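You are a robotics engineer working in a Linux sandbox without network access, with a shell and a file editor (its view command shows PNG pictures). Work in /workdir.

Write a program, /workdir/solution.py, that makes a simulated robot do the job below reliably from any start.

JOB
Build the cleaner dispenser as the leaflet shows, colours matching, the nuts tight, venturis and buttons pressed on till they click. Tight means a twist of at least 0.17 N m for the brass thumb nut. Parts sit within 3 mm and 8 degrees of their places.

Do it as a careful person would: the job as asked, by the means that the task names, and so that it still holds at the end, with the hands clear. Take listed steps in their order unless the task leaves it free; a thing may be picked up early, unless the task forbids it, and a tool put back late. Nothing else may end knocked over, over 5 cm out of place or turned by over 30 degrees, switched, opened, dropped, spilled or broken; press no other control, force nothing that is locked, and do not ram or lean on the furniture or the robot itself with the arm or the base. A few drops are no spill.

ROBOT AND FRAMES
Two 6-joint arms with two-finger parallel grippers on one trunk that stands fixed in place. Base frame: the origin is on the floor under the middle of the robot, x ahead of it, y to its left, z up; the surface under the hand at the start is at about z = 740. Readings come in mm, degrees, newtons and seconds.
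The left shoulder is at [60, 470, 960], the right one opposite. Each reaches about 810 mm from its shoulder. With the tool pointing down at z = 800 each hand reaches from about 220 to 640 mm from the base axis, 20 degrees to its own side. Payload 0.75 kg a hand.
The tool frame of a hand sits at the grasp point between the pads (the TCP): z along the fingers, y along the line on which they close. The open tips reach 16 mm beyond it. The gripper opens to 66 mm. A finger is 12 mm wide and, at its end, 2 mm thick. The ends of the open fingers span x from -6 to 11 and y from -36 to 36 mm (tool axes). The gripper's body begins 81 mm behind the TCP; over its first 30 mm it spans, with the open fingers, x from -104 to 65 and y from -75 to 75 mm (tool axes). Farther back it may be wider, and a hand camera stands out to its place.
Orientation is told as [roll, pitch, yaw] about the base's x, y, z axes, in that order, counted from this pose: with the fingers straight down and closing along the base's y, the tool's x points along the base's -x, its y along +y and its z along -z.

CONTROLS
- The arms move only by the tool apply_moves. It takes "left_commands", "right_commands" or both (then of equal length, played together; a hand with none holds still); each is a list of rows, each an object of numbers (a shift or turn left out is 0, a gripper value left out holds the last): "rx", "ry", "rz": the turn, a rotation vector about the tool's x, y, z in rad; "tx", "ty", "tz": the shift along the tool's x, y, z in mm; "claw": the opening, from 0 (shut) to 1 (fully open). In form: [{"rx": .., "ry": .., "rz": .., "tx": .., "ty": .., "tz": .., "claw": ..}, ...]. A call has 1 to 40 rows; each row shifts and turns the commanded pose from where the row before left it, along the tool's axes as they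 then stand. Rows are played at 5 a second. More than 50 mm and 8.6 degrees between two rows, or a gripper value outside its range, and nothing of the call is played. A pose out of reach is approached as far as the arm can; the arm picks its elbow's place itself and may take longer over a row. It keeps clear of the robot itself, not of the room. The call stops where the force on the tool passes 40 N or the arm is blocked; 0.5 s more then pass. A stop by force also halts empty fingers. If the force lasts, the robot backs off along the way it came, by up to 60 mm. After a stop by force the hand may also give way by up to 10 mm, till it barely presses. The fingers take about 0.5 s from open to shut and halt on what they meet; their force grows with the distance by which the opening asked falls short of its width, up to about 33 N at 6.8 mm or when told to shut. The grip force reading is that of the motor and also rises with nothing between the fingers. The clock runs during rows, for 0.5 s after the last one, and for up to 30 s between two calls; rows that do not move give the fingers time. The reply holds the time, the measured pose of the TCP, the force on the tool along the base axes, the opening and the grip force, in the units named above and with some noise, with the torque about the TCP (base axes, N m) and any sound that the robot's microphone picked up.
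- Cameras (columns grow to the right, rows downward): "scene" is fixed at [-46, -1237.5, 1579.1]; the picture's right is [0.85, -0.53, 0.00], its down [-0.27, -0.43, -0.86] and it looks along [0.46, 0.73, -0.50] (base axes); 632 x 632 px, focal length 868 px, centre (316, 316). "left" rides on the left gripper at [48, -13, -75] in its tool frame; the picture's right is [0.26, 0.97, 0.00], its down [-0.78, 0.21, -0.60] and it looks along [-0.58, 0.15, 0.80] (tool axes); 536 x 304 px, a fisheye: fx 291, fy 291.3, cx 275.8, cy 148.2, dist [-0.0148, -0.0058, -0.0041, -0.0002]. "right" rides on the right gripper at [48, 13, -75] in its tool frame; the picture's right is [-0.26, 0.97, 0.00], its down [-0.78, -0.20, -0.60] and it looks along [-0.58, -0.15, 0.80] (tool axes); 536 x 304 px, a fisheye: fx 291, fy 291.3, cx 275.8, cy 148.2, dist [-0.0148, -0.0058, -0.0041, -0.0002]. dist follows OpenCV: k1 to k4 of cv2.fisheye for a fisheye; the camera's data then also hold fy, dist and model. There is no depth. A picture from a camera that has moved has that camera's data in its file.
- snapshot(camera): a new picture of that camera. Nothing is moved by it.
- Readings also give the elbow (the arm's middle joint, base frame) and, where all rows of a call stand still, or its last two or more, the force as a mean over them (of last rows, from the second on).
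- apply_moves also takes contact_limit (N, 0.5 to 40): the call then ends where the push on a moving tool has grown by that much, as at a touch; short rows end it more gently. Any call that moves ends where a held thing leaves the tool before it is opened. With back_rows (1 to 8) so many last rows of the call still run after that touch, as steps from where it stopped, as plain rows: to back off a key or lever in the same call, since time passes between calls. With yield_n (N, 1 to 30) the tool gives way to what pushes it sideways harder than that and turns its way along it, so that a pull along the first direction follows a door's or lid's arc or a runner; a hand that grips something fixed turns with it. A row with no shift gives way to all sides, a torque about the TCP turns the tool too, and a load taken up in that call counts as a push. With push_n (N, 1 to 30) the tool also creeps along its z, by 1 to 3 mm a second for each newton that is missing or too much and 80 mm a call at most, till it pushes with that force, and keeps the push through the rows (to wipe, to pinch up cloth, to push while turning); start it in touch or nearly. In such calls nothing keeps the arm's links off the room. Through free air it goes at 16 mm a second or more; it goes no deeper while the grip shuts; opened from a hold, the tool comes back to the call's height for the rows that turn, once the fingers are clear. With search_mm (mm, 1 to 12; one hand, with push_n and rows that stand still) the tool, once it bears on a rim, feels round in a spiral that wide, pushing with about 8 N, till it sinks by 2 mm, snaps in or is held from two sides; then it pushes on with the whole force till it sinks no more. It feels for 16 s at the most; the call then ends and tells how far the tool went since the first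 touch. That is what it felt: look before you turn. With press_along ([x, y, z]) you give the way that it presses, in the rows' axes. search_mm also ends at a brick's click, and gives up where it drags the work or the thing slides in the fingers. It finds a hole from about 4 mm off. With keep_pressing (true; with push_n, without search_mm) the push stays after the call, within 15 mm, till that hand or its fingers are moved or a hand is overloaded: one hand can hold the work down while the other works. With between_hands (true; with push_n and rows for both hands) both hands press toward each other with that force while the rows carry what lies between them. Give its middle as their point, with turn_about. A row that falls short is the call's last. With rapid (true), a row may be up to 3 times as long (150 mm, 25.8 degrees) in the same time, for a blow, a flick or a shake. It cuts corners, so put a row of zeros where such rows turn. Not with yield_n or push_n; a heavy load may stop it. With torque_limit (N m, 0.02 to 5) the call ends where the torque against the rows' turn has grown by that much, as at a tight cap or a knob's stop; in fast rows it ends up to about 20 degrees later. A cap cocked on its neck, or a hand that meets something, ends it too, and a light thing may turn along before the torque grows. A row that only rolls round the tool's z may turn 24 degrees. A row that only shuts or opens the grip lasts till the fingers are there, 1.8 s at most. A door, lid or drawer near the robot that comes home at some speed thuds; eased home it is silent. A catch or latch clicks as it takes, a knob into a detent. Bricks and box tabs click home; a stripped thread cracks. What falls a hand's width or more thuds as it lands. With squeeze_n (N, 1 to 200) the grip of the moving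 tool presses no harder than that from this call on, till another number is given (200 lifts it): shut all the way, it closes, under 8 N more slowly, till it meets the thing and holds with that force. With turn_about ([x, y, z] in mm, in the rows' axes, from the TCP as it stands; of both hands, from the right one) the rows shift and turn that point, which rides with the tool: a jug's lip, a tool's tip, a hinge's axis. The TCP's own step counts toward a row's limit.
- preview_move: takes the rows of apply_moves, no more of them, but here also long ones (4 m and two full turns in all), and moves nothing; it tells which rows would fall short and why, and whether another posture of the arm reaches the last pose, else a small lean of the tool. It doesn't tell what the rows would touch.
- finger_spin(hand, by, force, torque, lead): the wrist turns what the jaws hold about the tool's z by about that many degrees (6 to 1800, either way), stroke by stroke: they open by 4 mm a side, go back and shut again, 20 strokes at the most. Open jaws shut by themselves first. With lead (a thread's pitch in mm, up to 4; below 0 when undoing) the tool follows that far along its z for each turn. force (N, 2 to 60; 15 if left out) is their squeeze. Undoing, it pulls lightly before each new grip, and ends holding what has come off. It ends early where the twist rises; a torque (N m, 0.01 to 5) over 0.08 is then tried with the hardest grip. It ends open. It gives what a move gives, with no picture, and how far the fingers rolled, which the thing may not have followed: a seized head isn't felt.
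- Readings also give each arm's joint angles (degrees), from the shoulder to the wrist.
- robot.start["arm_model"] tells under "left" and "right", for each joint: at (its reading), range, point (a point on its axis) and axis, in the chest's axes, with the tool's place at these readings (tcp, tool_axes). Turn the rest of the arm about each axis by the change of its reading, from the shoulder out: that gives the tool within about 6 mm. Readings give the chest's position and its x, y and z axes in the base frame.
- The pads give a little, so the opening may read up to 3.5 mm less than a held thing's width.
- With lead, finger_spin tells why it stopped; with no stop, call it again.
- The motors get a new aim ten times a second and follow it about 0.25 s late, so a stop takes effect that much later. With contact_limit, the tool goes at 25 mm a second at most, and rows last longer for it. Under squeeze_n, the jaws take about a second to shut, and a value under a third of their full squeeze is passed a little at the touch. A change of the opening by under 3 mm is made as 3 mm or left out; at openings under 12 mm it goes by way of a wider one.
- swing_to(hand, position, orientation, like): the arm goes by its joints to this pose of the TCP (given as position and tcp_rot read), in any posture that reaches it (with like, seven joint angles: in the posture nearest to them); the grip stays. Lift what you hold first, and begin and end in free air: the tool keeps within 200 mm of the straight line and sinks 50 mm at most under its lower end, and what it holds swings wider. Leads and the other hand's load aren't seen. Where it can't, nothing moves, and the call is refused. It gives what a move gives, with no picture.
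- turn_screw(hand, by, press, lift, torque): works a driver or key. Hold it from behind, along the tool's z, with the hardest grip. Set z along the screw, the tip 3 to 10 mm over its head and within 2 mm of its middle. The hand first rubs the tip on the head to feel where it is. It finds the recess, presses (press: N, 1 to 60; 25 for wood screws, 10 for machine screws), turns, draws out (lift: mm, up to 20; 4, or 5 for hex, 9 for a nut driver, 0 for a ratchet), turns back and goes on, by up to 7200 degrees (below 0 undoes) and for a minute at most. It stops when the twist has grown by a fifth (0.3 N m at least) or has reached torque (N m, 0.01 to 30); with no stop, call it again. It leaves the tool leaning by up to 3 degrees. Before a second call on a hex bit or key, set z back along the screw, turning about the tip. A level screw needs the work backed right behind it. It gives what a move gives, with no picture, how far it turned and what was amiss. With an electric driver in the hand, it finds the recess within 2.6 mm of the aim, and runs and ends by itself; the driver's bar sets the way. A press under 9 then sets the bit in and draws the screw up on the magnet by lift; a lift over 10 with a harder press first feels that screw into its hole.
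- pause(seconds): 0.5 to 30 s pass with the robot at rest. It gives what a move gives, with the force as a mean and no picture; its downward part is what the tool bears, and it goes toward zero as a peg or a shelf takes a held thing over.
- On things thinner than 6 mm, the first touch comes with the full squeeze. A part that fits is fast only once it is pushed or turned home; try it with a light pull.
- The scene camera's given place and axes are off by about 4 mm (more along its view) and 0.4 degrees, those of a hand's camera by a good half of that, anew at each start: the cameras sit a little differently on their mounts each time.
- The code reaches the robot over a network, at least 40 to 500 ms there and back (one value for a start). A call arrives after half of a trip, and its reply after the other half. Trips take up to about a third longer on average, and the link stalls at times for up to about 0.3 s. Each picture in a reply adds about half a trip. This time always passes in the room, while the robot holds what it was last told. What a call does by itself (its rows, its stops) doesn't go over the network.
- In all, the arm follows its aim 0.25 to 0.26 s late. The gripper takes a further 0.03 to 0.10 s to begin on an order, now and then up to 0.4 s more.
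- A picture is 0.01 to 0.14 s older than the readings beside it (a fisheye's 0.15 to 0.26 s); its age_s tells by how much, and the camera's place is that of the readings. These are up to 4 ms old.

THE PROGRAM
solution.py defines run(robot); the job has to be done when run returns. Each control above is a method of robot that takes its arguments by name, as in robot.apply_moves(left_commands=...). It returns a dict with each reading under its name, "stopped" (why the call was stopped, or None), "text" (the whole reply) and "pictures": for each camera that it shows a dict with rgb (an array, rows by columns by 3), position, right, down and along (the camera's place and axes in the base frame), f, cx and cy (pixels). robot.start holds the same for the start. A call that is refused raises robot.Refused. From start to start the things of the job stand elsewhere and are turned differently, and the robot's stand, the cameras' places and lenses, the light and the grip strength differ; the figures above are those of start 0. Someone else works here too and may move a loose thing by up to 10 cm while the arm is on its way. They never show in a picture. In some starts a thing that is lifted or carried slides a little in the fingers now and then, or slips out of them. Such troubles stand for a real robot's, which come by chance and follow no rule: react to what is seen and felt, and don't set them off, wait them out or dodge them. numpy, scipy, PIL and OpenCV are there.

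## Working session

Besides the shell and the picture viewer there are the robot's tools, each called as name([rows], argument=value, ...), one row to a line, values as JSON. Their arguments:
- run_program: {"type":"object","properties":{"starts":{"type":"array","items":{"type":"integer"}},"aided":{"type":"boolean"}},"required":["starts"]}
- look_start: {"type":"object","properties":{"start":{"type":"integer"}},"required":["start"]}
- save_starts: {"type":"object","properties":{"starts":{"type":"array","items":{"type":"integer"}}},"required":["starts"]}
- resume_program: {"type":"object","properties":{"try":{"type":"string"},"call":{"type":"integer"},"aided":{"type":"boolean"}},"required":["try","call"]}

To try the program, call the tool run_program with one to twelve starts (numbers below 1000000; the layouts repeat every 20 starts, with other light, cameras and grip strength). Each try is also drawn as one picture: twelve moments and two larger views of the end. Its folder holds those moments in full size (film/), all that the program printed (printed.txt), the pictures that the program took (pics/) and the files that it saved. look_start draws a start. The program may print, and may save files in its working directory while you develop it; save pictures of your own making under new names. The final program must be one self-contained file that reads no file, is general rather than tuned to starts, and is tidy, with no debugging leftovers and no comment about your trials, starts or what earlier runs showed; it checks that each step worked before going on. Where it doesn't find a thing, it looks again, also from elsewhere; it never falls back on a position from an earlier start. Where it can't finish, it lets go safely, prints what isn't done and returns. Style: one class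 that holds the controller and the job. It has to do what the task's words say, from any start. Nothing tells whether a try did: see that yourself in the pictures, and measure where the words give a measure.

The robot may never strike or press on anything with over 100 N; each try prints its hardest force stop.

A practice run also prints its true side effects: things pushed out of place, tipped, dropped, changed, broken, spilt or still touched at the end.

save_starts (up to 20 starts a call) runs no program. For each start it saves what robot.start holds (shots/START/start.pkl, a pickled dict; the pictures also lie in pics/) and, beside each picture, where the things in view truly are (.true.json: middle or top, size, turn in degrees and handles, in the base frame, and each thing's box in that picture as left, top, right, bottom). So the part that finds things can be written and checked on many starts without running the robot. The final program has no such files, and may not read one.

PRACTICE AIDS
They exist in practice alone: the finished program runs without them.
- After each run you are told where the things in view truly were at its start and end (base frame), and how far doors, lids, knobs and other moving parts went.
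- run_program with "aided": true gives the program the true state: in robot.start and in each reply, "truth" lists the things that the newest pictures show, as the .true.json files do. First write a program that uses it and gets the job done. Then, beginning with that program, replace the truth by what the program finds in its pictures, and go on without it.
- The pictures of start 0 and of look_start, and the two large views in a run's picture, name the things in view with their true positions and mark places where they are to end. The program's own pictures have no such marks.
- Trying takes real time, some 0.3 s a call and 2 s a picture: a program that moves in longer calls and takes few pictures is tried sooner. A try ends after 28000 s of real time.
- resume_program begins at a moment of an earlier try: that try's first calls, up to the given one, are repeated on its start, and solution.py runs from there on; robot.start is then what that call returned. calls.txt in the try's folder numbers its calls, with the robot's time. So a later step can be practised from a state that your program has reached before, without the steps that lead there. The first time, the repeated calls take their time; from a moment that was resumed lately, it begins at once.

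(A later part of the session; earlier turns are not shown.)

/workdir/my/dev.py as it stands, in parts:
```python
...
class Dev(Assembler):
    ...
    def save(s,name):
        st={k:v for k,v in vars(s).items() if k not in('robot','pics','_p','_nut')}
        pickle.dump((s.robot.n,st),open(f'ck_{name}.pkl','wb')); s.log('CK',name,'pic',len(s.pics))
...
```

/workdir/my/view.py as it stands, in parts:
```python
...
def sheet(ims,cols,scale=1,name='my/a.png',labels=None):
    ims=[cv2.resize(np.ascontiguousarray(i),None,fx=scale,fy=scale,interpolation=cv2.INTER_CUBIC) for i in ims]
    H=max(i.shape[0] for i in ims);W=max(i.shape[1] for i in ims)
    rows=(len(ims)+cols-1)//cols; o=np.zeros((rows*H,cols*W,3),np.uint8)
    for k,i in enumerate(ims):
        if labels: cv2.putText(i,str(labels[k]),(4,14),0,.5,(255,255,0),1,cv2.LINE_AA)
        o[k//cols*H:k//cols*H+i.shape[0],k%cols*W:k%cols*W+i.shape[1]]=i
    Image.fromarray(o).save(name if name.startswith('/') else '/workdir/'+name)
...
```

run_program(starts=[540,541,542,543,544,545,546,547,548,549])

```text
start 540: the program ran to its end; ended at 1702 s after 996 calls; force stops 0; side effects: none; picture: runs/077_start540/film.png
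truly, at the start (base frame, mm): dispenser chassis middle [560.0, -93.0, 771.0], turned -79.0 degrees; red piston middle [632.0, 95.0, 770.0], turned 80.0 degrees; yellow metering tip middle [676.0, 148.0, 758.0], turned 89.0 degrees; return spring middle [371.0, -312.0, 751.0], turned 88.0 degrees; blue piston middle [520.0, 115.0, 770.0], turned 84.0 degrees; purple metering tip middle [678.0, 228.0, 758.0], turned 89.0 degrees; return spring middle [528.0, -299.0, 751.0], turned 90.0 degrees; green piston middle [581.0, 111.0, 770.0], turned 85.0 degrees; orange metering tip middle [677.0, 188.0, 758.0], turned 89.0 degrees; return spring middle [370.0, -356.0, 751.0], turned 64.0 degrees; valve cover middle [679.0, -482.0, 747.0], turned -86.0 degrees; venturi middle [391.0, 62.0, 756.0], turned -94.0 degrees; red push button middle [415.0, -413.0, 749.0], turned 101.0 degrees; venturi middle [437.0, 118.0, 756.0], turned -96.0 degrees; blue push button middle [481.0, -299.0, 749.0], turned 74.0 degrees; venturi middle [475.0, 206.0, 756.0], turned -55.0 degrees
truly, at the end (base frame, mm): dispenser chassis middle [297.0, -14.0, 771.0], turned -93.0 degrees; red piston middle [345.0, 44.0, 790.0], turned 48.0 degrees; yellow metering tip middle [289.0, 46.0, 785.0], turned 10.0 degrees; return spring middle [345.0, 44.0, 797.0], turned 115.0 degrees; blue piston middle [341.0, -24.0, 790.0], turned 54.0 degrees; purple metering tip middle [286.0, -21.0, 785.0], turned 41.0 degrees; orange metering tip middle [282.0, -89.0, 785.0], turned 27.0 degrees; return spring middle [341.0, -24.0, 797.0], turned 106.0 degrees; valve cover middle [341.0, -24.0, 778.0], turned -93.0 degrees; venturi middle [279.0, -21.0, 764.0], turned -93.0 degrees; red push button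 middle [345.0, 44.0, 817.0], turned 142.0 degrees; venturi middle [282.0, 47.0, 764.0], turned -93.0 degrees; venturi middle [275.0, -89.0, 764.0], turned -93.0 degrees; brass thumb nut middle [335.0, -134.0, 793.0], turned 98.0 degrees; brass thumb nut middle [347.0, 86.0, 793.0], turned 110.0 degrees
setback: the venturi is not where it was
The dispenser is built.

start 541: the program ran to its end; ended at 1717 s after 1078 calls; force stops 0; side effects: none; picture: runs/077_start541/film.png
truly, at the start (base frame, mm): dispenser chassis middle [553.0, 7.0, 771.0], turned -82.0 degrees; red piston middle [579.0, 262.0, 770.0], turned 108.0 degrees; yellow metering tip middle [675.0, 242.0, 758.0], turned 82.0 degrees; return spring middle [362.0, -127.0, 751.0], turned 126.0 degrees; blue piston middle [625.0, 341.0, 770.0], turned 87.0 degrees; purple metering tip middle [686.0, 321.0, 758.0], turned 82.0 degrees; return spring middle [407.0, -221.0, 751.0], turned 72.0 degrees; green piston middle [531.0, 212.0, 770.0], turned 94.0 degrees; orange metering tip middle [681.0, 282.0, 758.0], turned 82.0 degrees; return spring middle [514.0, -250.0, 751.0], turned 118.0 degrees; valve cover middle [669.0, -335.0, 747.0], turned -90.0 degrees; venturi middle [368.0, 140.0, 756.0], turned -84.0 degrees; red push button middle [545.0, -371.0, 749.0], turned 91.0 degrees; venturi middle [428.0, 199.0, 756.0], turned -94.0 degrees; blue push button middle [410.0, -171.0, 749.0], turned 115.0 degrees; venturi middle [402.0, 318.0, 756.0], turned -126.0 degrees
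truly, at the end (base frame, mm): dispenser chassis middle [294.0, -7.0, 771.0], turned -92.0 degrees; red piston middle [341.0, 51.0, 790.0], turned 63.0 degrees; yellow metering tip middle [285.0, 53.0, 785.0], turned 36.0 degrees; return spring middle [341.0, 51.0, 797.0], turned 138.0 degrees; blue piston middle [339.0, -17.0, 790.0], turned 41.0 degrees; purple metering tip middle [283.0, -15.0, 785.0], turned 36.0 degrees; return spring middle [338.0, -17.0, 797.0], turned 99.0 degrees; orange metering tip middle [280.0, -82.0, 785.0], turned 22.0 degrees; return spring middle [336.0, -84.0, 797.0], turned 146.0 degrees; valve cover middle [339.0, -16.0, 778.0], turned -92.0 degrees; venturi middle [273.0, -82.0, 764.0], turned -91.0 degrees; venturi middle [276.0, -14.0, 764.0], turned -92.0 degrees; blue push button middle [339.0, -17.0, 817.0], turned 130.0 degrees; venturi middle [278.0, 54.0, 764.0], turned -92.0 degrees; green push button middle [336.0, -85.0, 817.0], turned 131.0 degrees; brass thumb nut middle [334.0, -127.0, 793.0], turned 116.0 degrees
setback: the piston does not go down
setback: the spring is not where it was
The dispenser is built.

start 542: the program ran to its end; ended at 1811 s after 990 calls; force stops 0; side effects: none; picture: runs/077_start542/film.png
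truly, at the start (base frame, mm): dispenser chassis middle [536.0, -5.0, 771.0], turned -82.0 degrees; red piston middle [642.0, 192.0, 770.0], turned 104.0 degrees; yellow metering tip middle [713.0, 230.0, 758.0], turned 102.0 degrees; return spring middle [527.0, -314.0, 751.0], turned 80.0 degrees; blue piston middle [537.0, 278.0, 770.0], turned 98.0 degrees; purple metering tip middle [696.0, 308.0, 758.0], turned 102.0 degrees; return spring middle [539.0, -191.0, 751.0], turned 102.0 degrees; green piston middle [536.0, 180.0, 770.0], turned 72.0 degrees; orange metering tip middle [705.0, 269.0, 758.0], turned 102.0 degrees; return spring middle [381.0, -267.0, 751.0], turned 109.0 degrees; valve cover middle [666.0, -344.0, 747.0], turned -93.0 degrees; venturi middle [421.0, 204.0, 756.0], turned -74.0 degrees; red push button middle [526.0, -405.0, 749.0], turned 90.0 degrees; venturi middle [373.0, 147.0, 756.0], turned -101.0 degrees; blue push button middle [600.0, -231.0, 749.0], turned 84.0 degrees; venturi middle [401.0, 294.0, 756.0], turned -111.0 degrees
truly, at the end (base frame, mm): dispenser chassis middle [301.0, -13.0, 771.0], turned -91.0 degrees; red piston middle [348.0, 46.0, 790.0], turned 75.0 degrees; yellow metering tip middle [291.0, 46.0, 785.0], turned 27.0 degrees; return spring middle [345.0, -90.0, 797.0], turned 126.0 degrees; purple metering tip middle [290.0, -22.0, 785.0], turned 57.0 degrees; return spring middle [347.0, 46.0, 797.0], turned 131.0 degrees; orange metering tip middle [289.0, -90.0, 785.0], turned 57.0 degrees; return spring middle [346.0, -22.0, 797.0], turned 137.0 degrees; valve cover middle [346.0, -22.0, 778.0], turned -91.0 degrees; venturi middle [283.0, -89.0, 764.0], turned -90.0 degrees; red push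 button middle [348.0, 46.0, 817.0], turned 136.0 degrees; venturi middle [284.0, -21.0, 764.0], turned -91.0 degrees; blue push button middle [347.0, -22.0, 817.0], turned 98.0 degrees; venturi middle [284.0, 47.0, 764.0], turned -91.0 degrees; green push button middle [346.0, -90.0, 817.0], turned 114.0 degrees; brass thumb nut middle [344.0, -132.0, 793.0], turned 114.0 degrees
The dispenser is built.

start 543: the program ran to its end; ended at 1510 s after 971 calls; force stops 0; side effects: none; picture: runs/077_start543/film.png
truly, at the start (base frame, mm): dispenser chassis middle [559.0, -23.0, 771.0], turned -70.0 degrees; red piston middle [657.0, 206.0, 770.0], turned 93.0 degrees; yellow metering tip middle [664.0, 256.0, 758.0], turned 85.0 degrees; return spring middle [328.0, -165.0, 751.0], turned 70.0 degrees; blue piston middle [580.0, 347.0, 770.0], turned 62.0 degrees; purple metering tip middle [671.0, 335.0, 758.0], turned 85.0 degrees; return spring middle [441.0, -266.0, 751.0], turned 118.0 degrees; green piston middle [597.0, 188.0, 770.0], turned 109.0 degrees; orange metering tip middle [667.0, 295.0, 758.0], turned 85.0 degrees; return spring middle [389.0, -317.0, 751.0], turned 100.0 degrees; valve cover middle [685.0, -374.0, 747.0], turned -78.0 degrees; venturi middle [359.0, 124.0, 756.0], turned -83.0 degrees; red push button middle [593.0, -397.0, 749.0], turned 84.0 degrees; venturi middle [358.0, 209.0, 756.0], turned -114.0 degrees; blue push button middle [537.0, -251.0, 749.0], turned 96.0 degrees; venturi middle [515.0, 208.0, 756.0], turned -97.0 degrees
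truly, at the end (base frame, mm): dispenser chassis middle [301.0, -13.0, 771.0], turned -90.0 degrees; red piston middle [347.0, 48.0, 790.0], turned 62.0 degrees; yellow metering tip middle [291.0, 47.0, 785.0], turned 25.0 degrees; return spring middle [346.0, -89.0, 797.0], turned 86.0 degrees; blue piston middle [347.0, -21.0, 790.0], turned 16.0 degrees; purple metering tip middle [291.0, -21.0, 785.0], turned 54.0 degrees; green piston middle [346.0, -89.0, 790.0], turned 78.0 degrees; orange metering tip middle [290.0, -89.0, 785.0], turned 25.0 degrees; return spring middle [346.0, -21.0, 797.0], turned 130.0 degrees; valve cover middle [347.0, -20.0, 778.0], turned -90.0 degrees; venturi middle [283.0, -89.0, 764.0], turned -90.0 degrees; red push button middle [347.0, 48.0, 817.0], turned 134.0 degrees; venturi middle [284.0, 47.0, 764.0], turned -90.0 degrees; blue push button middle [347.0, -21.0, 817.0], turned 127.0 degrees; venturi middle [284.0, -21.0, 764.0], turned -91.0 degrees; green push button middle [346.0, -89.0, 817.0], turned 123.0 degrees
The dispenser is built.

start 544: the program ran to its end; ended at 1630 s after 942 calls; force stops 0; side effects: none; picture: runs/077_start544/film.png
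truly, at the start (base frame, mm): dispenser chassis middle [520.0, -13.0, 771.0], turned -81.0 degrees; red piston middle [558.0, 241.0, 770.0], turned 121.0 degrees; yellow metering tip middle [705.0, 256.0, 758.0], turned 99.0 degrees; return spring middle [463.0, -243.0, 751.0], turned 70.0 degrees; blue piston middle [610.0, 349.0, 770.0], turned 93.0 degrees; purple metering tip middle [693.0, 335.0, 758.0], turned 99.0 degrees; return spring middle [376.0, -225.0, 751.0], turned 54.0 degrees; green piston middle [618.0, 216.0, 770.0], turned 65.0 degrees; orange metering tip middle [699.0, 296.0, 758.0], turned 99.0 degrees; return spring middle [384.0, -339.0, 751.0], turned 129.0 degrees; valve cover middle [693.0, -371.0, 747.0], turned -82.0 degrees; venturi middle [359.0, 134.0, 756.0], turned -51.0 degrees; red push button middle [510.0, -384.0, 749.0], turned 101.0 degrees; venturi middle [462.0, 237.0, 756.0], turned -111.0 degrees; blue push button middle [597.0, -285.0, 749.0], turned 76.0 degrees; venturi middle [503.0, 306.0, 756.0], turned -84.0 degrees
truly, at the end (base frame, mm): dispenser chassis middle [295.0, -8.0, 771.0], turned -92.0 degrees; red piston middle [342.0, 49.0, 790.0], turned 88.0 degrees; yellow metering tip middle [287.0, 52.0, 785.0], turned 52.0 degrees; return spring middle [342.0, 49.0, 797.0], turned 98.0 degrees; blue piston middle [340.0, -18.0, 790.0], turned 45.0 degrees; purple metering tip middle [283.0, -16.0, 785.0], turned 37.0 degrees; return spring middle [336.0, -86.0, 797.0], turned 82.0 degrees; green piston middle [337.0, -87.0, 790.0], turned 34.0 degrees; orange metering tip middle [280.0, -84.0, 785.0], turned 37.0 degrees; return spring middle [339.0, -18.0, 797.0], turned 171.0 degrees; valve cover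 middle [340.0, -19.0, 778.0], turned -93.0 degrees; venturi middle [274.0, -84.0, 764.0], turned -92.0 degrees; red push button middle [342.0, 49.0, 817.0], turned 143.0 degrees; venturi middle [280.0, 52.0, 764.0], turned -92.0 degrees; blue push button middle [340.0, -18.0, 817.0], turned 119.0 degrees; venturi middle [277.0, -16.0, 764.0], turned -92.0 degrees
The dispenser is built.

start 545: the program ran to its end; ended at 1719 s after 944 calls; force stops 0; side effects: none; picture: runs/077_start545/film.png
truly, at the start (base frame, mm): dispenser chassis middle [563.0, -30.0, 771.0], turned -76.0 degrees; red piston middle [594.0, 249.0, 770.0], turned 61.0 degrees; yellow metering tip middle [682.0, 249.0, 758.0], turned 83.0 degrees; return spring middle [391.0, -191.0, 751.0], turned 104.0 degrees; blue piston middle [606.0, 305.0, 770.0], turned 103.0 degrees; purple metering tip middle [692.0, 328.0, 758.0], turned 83.0 degrees; return spring middle [457.0, -234.0, 751.0], turned 56.0 degrees; green piston middle [567.0, 179.0, 770.0], turned 102.0 degrees; orange metering tip middle [687.0, 288.0, 758.0], turned 83.0 degrees; return spring middle [466.0, -329.0, 751.0], turned 52.0 degrees; valve cover middle [691.0, -377.0, 747.0], turned -104.0 degrees; venturi middle [498.0, 185.0, 756.0], turned -54.0 degrees; red push button middle [535.0, -381.0, 749.0], turned 78.0 degrees; venturi middle [374.0, 192.0, 756.0], turned -67.0 degrees; blue push button middle [402.0, -143.0, 749.0], turned 117.0 degrees; venturi middle [432.0, 346.0, 756.0], turned -65.0 degrees
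truly, at the end (base frame, mm): dispenser chassis middle [289.0, -12.0, 771.0], turned -91.0 degrees; red piston middle [336.0, 47.0, 790.0], turned 25.0 degrees; yellow metering tip middle [280.0, 48.0, 785.0], turned 35.0 degrees; return spring middle [332.0, -89.0, 797.0], turned 117.0 degrees; blue piston middle [334.0, -21.0, 790.0], turned 59.0 degrees; purple metering tip middle [279.0, -20.0, 785.0], turned 37.0 degrees; return spring middle [335.0, 47.0, 797.0], turned 85.0 degrees; orange metering tip middle [277.0, -88.0, 785.0], turned 23.0 degrees; return spring middle [334.0, -21.0, 797.0], turned 95.0 degrees; valve cover middle [334.0, -21.0, 778.0], turned -92.0 degrees; venturi middle [270.0, -88.0, 764.0], turned -91.0 degrees; venturi middle [272.0, -20.0, 764.0], turned -91.0 degrees; blue push button middle [334.0, -21.0, 817.0], turned 131.0 degrees; venturi middle [273.0, 48.0, 764.0], turned -91.0 degrees; green push button middle [333.0, -89.0, 817.0], turned 112.0 degrees; brass thumb nut middle [332.0, -131.0, 793.0], turned 96.0 degrees
setback: the venturi is not where it was
The dispenser is built.

start 546: the program ran to its end; ended at 1865 s after 998 calls; force stops 0; side effects: none; picture: runs/077_start546/film.png
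truly, at the start (base frame, mm): dispenser chassis middle [544.0, -44.0, 771.0], turned -85.0 degrees; red piston middle [520.0, 175.0, 770.0], turned 81.0 degrees; yellow metering tip middle [670.0, 199.0, 758.0], turned 85.0 degrees; return spring middle [479.0, -269.0, 751.0], turned 83.0 degrees; blue piston middle [615.0, 355.0, 770.0], turned 112.0 degrees; purple metering tip middle [676.0, 279.0, 758.0], turned 85.0 degrees; return spring middle [430.0, -248.0, 751.0], turned 82.0 degrees; green piston middle [657.0, 138.0, 770.0], turned 88.0 degrees; orange metering tip middle [673.0, 239.0, 758.0], turned 85.0 degrees; return spring middle [379.0, -248.0, 751.0], turned 120.0 degrees; valve cover middle [667.0, -353.0, 747.0], turned -85.0 degrees; venturi middle [405.0, 175.0, 756.0], turned -58.0 degrees; red push button middle [527.0, -363.0, 749.0], turned 93.0 degrees; venturi middle [461.0, 239.0, 756.0], turned -92.0 degrees; blue push button middle [565.0, -251.0, 749.0], turned 96.0 degrees; venturi middle [449.0, 338.0, 756.0], turned -69.0 degrees
truly, at the end (base frame, mm): dispenser chassis middle [286.0, -9.0, 771.0], turned -92.0 degrees; red piston middle [334.0, 50.0, 790.0], turned 50.0 degrees; yellow metering tip middle [278.0, 51.0, 785.0], turned 38.0 degrees; blue piston middle [331.0, -18.0, 790.0], turned 64.0 degrees; purple metering tip middle [275.0, -17.0, 785.0], turned 37.0 degrees; orange metering tip middle [273.0, -84.0, 785.0], turned 38.0 degrees; valve cover middle [331.0, -18.0, 778.0], turned -92.0 degrees; venturi middle [266.0, -84.0, 764.0], turned -92.0 degrees; red push button middle [334.0, 50.0, 817.0], turned 135.0 degrees; venturi middle [271.0, 52.0, 764.0], turned -92.0 degrees; blue push button middle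 [331.0, -18.0, 817.0], turned 125.0 degrees; venturi middle [269.0, -16.0, 764.0], turned -92.0 degrees; brass thumb nut middle [326.0, -128.0, 793.0], turned 46.0 degrees; brass thumb nut middle [336.0, 91.0, 793.0], turned 115.0 degrees
setback: the nut is not where it was
The dispenser is built.

start 547: the program ran to its end; ended at 1835 s after 1099 calls; force stops 0; side effects: none; picture: runs/077_start547/film.png
truly, at the start (base frame, mm): dispenser chassis middle [562.0, -93.0, 771.0], turned -98.0 degrees; red piston middle [591.0, 141.0, 770.0], turned 69.0 degrees; yellow metering tip middle [689.0, 161.0, 758.0], turned 102.0 degrees; return spring middle [357.0, -267.0, 751.0], turned 125.0 degrees; blue piston middle [466.0, 236.0, 770.0], turned 82.0 degrees; purple metering tip middle [673.0, 240.0, 758.0], turned 102.0 degrees; return spring middle [352.0, -384.0, 751.0], turned 60.0 degrees; green piston middle [655.0, 99.0, 770.0], turned 66.0 degrees; orange metering tip middle [681.0, 201.0, 758.0], turned 102.0 degrees; return spring middle [599.0, -478.0, 751.0], turned 129.0 degrees; valve cover middle [667.0, -455.0, 747.0], turned -87.0 degrees; venturi middle [488.0, 94.0, 756.0], turned -97.0 degrees; red push button middle [590.0, -345.0, 749.0], turned 80.0 degrees; venturi middle [379.0, 74.0, 756.0], turned -93.0 degrees; blue push button middle [560.0, -280.0, 749.0], turned 82.0 degrees; venturi middle [502.0, 141.0, 756.0], turned -90.0 degrees
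truly, at the end (base frame, mm): dispenser chassis middle [287.0, -25.0, 771.0], turned -92.0 degrees; red piston middle [334.0, 35.0, 790.0], turned 37.0 degrees; yellow metering tip middle [278.0, 36.0, 785.0], turned 12.0 degrees; return spring middle [329.0, -102.0, 797.0], turned 170.0 degrees; blue piston middle [331.0, -34.0, 790.0], turned 57.0 degrees; purple metering tip middle [276.0, -33.0, 785.0], turned 41.0 degrees; return spring middle [331.0, -33.0, 797.0], turned 103.0 degrees; orange metering tip middle [274.0, -100.0, 785.0], turned 41.0 degrees; return spring middle [333.0, 35.0, 797.0], turned -172.0 degrees; valve cover middle [332.0, -34.0, 778.0], turned -92.0 degrees; venturi middle [271.0, 36.0, 764.0], turned -92.0 degrees; red push button middle [334.0, 35.0, 817.0], turned 124.0 degrees; venturi middle [267.0, -100.0, 764.0], turned -91.0 degrees; blue push button middle [331.0, -34.0, 817.0], turned 126.0 degrees; venturi middle [269.0, -32.0, 764.0], turned -92.0 degrees; green push button middle [330.0, -101.0, 817.0], turned 114.0 degrees
setback: stopped in row 9 (right hand): the held thing left the tool; the commanded pose is now the measured one
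setback: the cover does not go down
The dispenser is built.

start 548: the program ran to its end; ended at 2011 s after 1003 calls; force stops 0; side effects: none; picture: runs/077_start548/film.png
truly, at the start (base frame, mm): dispenser chassis middle [563.0, -21.0, 771.0], turned -105.0 degrees; red piston middle [495.0, 185.0, 770.0], turned 128.0 degrees; yellow metering tip middle [682.0, 243.0, 758.0], turned 55.0 degrees; return spring middle [403.0, -150.0, 751.0], turned 104.0 degrees; blue piston middle [456.0, 311.0, 770.0], turned 75.0 degrees; purple metering tip middle [728.0, 308.0, 758.0], turned 55.0 degrees; return spring middle [472.0, -247.0, 751.0], turned 65.0 degrees; green piston middle [592.0, 191.0, 770.0], turned 125.0 degrees; orange metering tip middle [705.0, 275.0, 758.0], turned 55.0 degrees; return spring middle [386.0, -346.0, 751.0], turned 121.0 degrees; valve cover middle [659.0, -361.0, 747.0], turned -92.0 degrees; venturi middle [378.0, 159.0, 756.0], turned -92.0 degrees; red push button middle [513.0, -401.0, 749.0], turned 115.0 degrees; venturi middle [500.0, 233.0, 756.0], turned -90.0 degrees; blue push button middle [537.0, -219.0, 749.0], turned 61.0 degrees; venturi middle [554.0, 369.0, 756.0], turned -76.0 degrees
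truly, at the end (base frame, mm): dispenser chassis middle [301.0, -6.0, 771.0], turned -93.0 degrees; red piston middle [350.0, 52.0, 790.0], turned 95.0 degrees; yellow metering tip middle [294.0, 55.0, 785.0], turned 22.0 degrees; blue piston middle [346.0, -17.0, 790.0], turned 25.0 degrees; purple metering tip middle [290.0, -13.0, 785.0], turned 6.0 degrees; green piston middle [342.0, -84.0, 790.0], turned 91.0 degrees; orange metering tip middle [286.0, -81.0, 785.0], turned -9.0 degrees; return spring middle [346.0, -17.0, 797.0], turned 162.0 degrees; valve cover middle [346.0, -16.0, 778.0], turned -93.0 degrees; venturi middle [283.0, -12.0, 764.0], turned -93.0 degrees; red push button middle [350.0, 52.0, 817.0], turned 157.0 degrees; venturi middle [279.0, -80.0, 764.0], turned -93.0 degrees; blue push button middle [346.0, -17.0, 817.0], turned 88.0 degrees; venturi middle [287.0, 55.0, 764.0], turned -94.0 degrees; green push button middle [342.0, -84.0, 817.0], turned 133.0 degrees; brass thumb nut middle [339.0, -126.0, 793.0], turned 92.0 degrees
The dispenser is built.

start 549: the program ran to its end; ended at 1694 s after 1064 calls; force stops 0; side effects: none; picture: runs/077_start549/film.png
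truly, at the start (base frame, mm): dispenser chassis middle [568.0, -96.0, 771.0], turned -73.0 degrees; red piston middle [564.0, 173.0, 770.0], turned 95.0 degrees; yellow metering tip middle [646.0, 154.0, 758.0], turned 85.0 degrees; return spring middle [327.0, -268.0, 751.0], turned 123.0 degrees; blue piston middle [515.0, 143.0, 770.0], turned 70.0 degrees; purple metering tip middle [653.0, 234.0, 758.0], turned 85.0 degrees; return spring middle [412.0, -360.0, 751.0], turned 55.0 degrees; green piston middle [570.0, 106.0, 770.0], turned 94.0 degrees; orange metering tip middle [650.0, 194.0, 758.0], turned 85.0 degrees; return spring middle [458.0, -481.0, 751.0], turned 102.0 degrees; valve cover middle [703.0, -457.0, 747.0], turned -92.0 degrees; venturi middle [382.0, 6.0, 756.0], turned -112.0 degrees; red push button middle [595.0, -448.0, 749.0], turned 85.0 degrees; venturi middle [378.0, 72.0, 756.0], turned -88.0 degrees; blue push button middle [501.0, -293.0, 749.0], turned 69.0 degrees; venturi middle [480.0, 201.0, 756.0], turned -110.0 degrees
truly, at the end (base frame, mm): dispenser chassis middle [290.0, -9.0, 771.0], turned -91.0 degrees; red piston middle [337.0, 50.0, 790.0], turned 64.0 degrees; yellow metering tip middle [281.0, 51.0, 785.0], turned 38.0 degrees; return spring middle [334.0, -86.0, 797.0], turned 152.0 degrees; purple metering tip middle [279.0, -17.0, 785.0], turned 24.0 degrees; return spring middle [336.0, -19.0, 797.0], turned 99.0 degrees; orange metering tip middle [278.0, -85.0, 785.0], turned 40.0 degrees; return spring middle [337.0, 50.0, 797.0], turned 161.0 degrees; valve cover middle [336.0, -18.0, 778.0], turned -91.0 degrees; venturi middle [273.0, -17.0, 764.0], turned -92.0 degrees; red push button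 middle [337.0, 50.0, 817.0], turned 143.0 degrees; venturi middle [271.0, -85.0, 764.0], turned -92.0 degrees; blue push button middle [335.0, -18.0, 817.0], turned 113.0 degrees; venturi middle [274.0, 51.0, 764.0], turned -91.0 degrees; green push button middle [334.0, -86.0, 817.0], turned 116.0 degrees; brass thumb nut middle [333.0, -128.0, 793.0], turned 81.0 degrees
The dispenser is built.
```

```bash
cd /workdir; cp solution.py my/solution_077.py; cat > my/ends.py <<'E'
import sys,glob,os,cv2,numpy as np
from PIL import Image
run,first=sys.argv[1],int(sys.argv[2])
ims=[];last=[]
for s in range(first,first+10):
    f=sorted(glob.glob(f'/workdir/runs/{run}_start{s}/film/11_*'))[0]
    im=np.array(Image.open(f).convert('RGB'))[:,120:520]
    c=cv2.resize(im,(384,384),interpolation=cv2.INTER_AREA)
    cv2.putText(c,str(s),(5,20),0,0.7,(255,255,0),2)
    ims.append(c)
    fs=sorted(glob.glob(f'/workdir/runs/{run}_start{s}/pics/*.png'),key=lambda f:int(os.path.basename(f).split('_')[0]))
    last.append(cv2.resize(np.array(Image.open(fs[-1]).convert('RGB')),(384,218),interpolation=cv2.INTER_AREA))
Image.fromarray(np.vstack([np.hstack(ims[:5]),np.hstack(last[:5]),np.hstack(ims[5:]),np.hstack(last[5:])])).save('/workdir/my/ends.png')
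E
python3 my/ends.py 077 540; cd my; python3 - <<'E'
import glob,os,cv2,numpy as np
from PIL import Image
from view import sheet
def pics(r,s,a,b):
    fs=sorted((int(os.path.basename(f).split('_')[0]),f) for f in glob.glob(f'../runs/{r}_start{s}/pics/*.png'))
    return [(f'{s}:{os.path.basename(f)[:-4]}',np.array(Image.open(f).convert('RGB'))) for n,f in fs if a<=n<=b]
p=pics('077',541,440,640)[:18]+pics('077',547,570,790)[:24]
print(len(p))
sheet([i for _,i in p],6,0.6,labels=[l for l,_ in p])
E
```

```text
37
```

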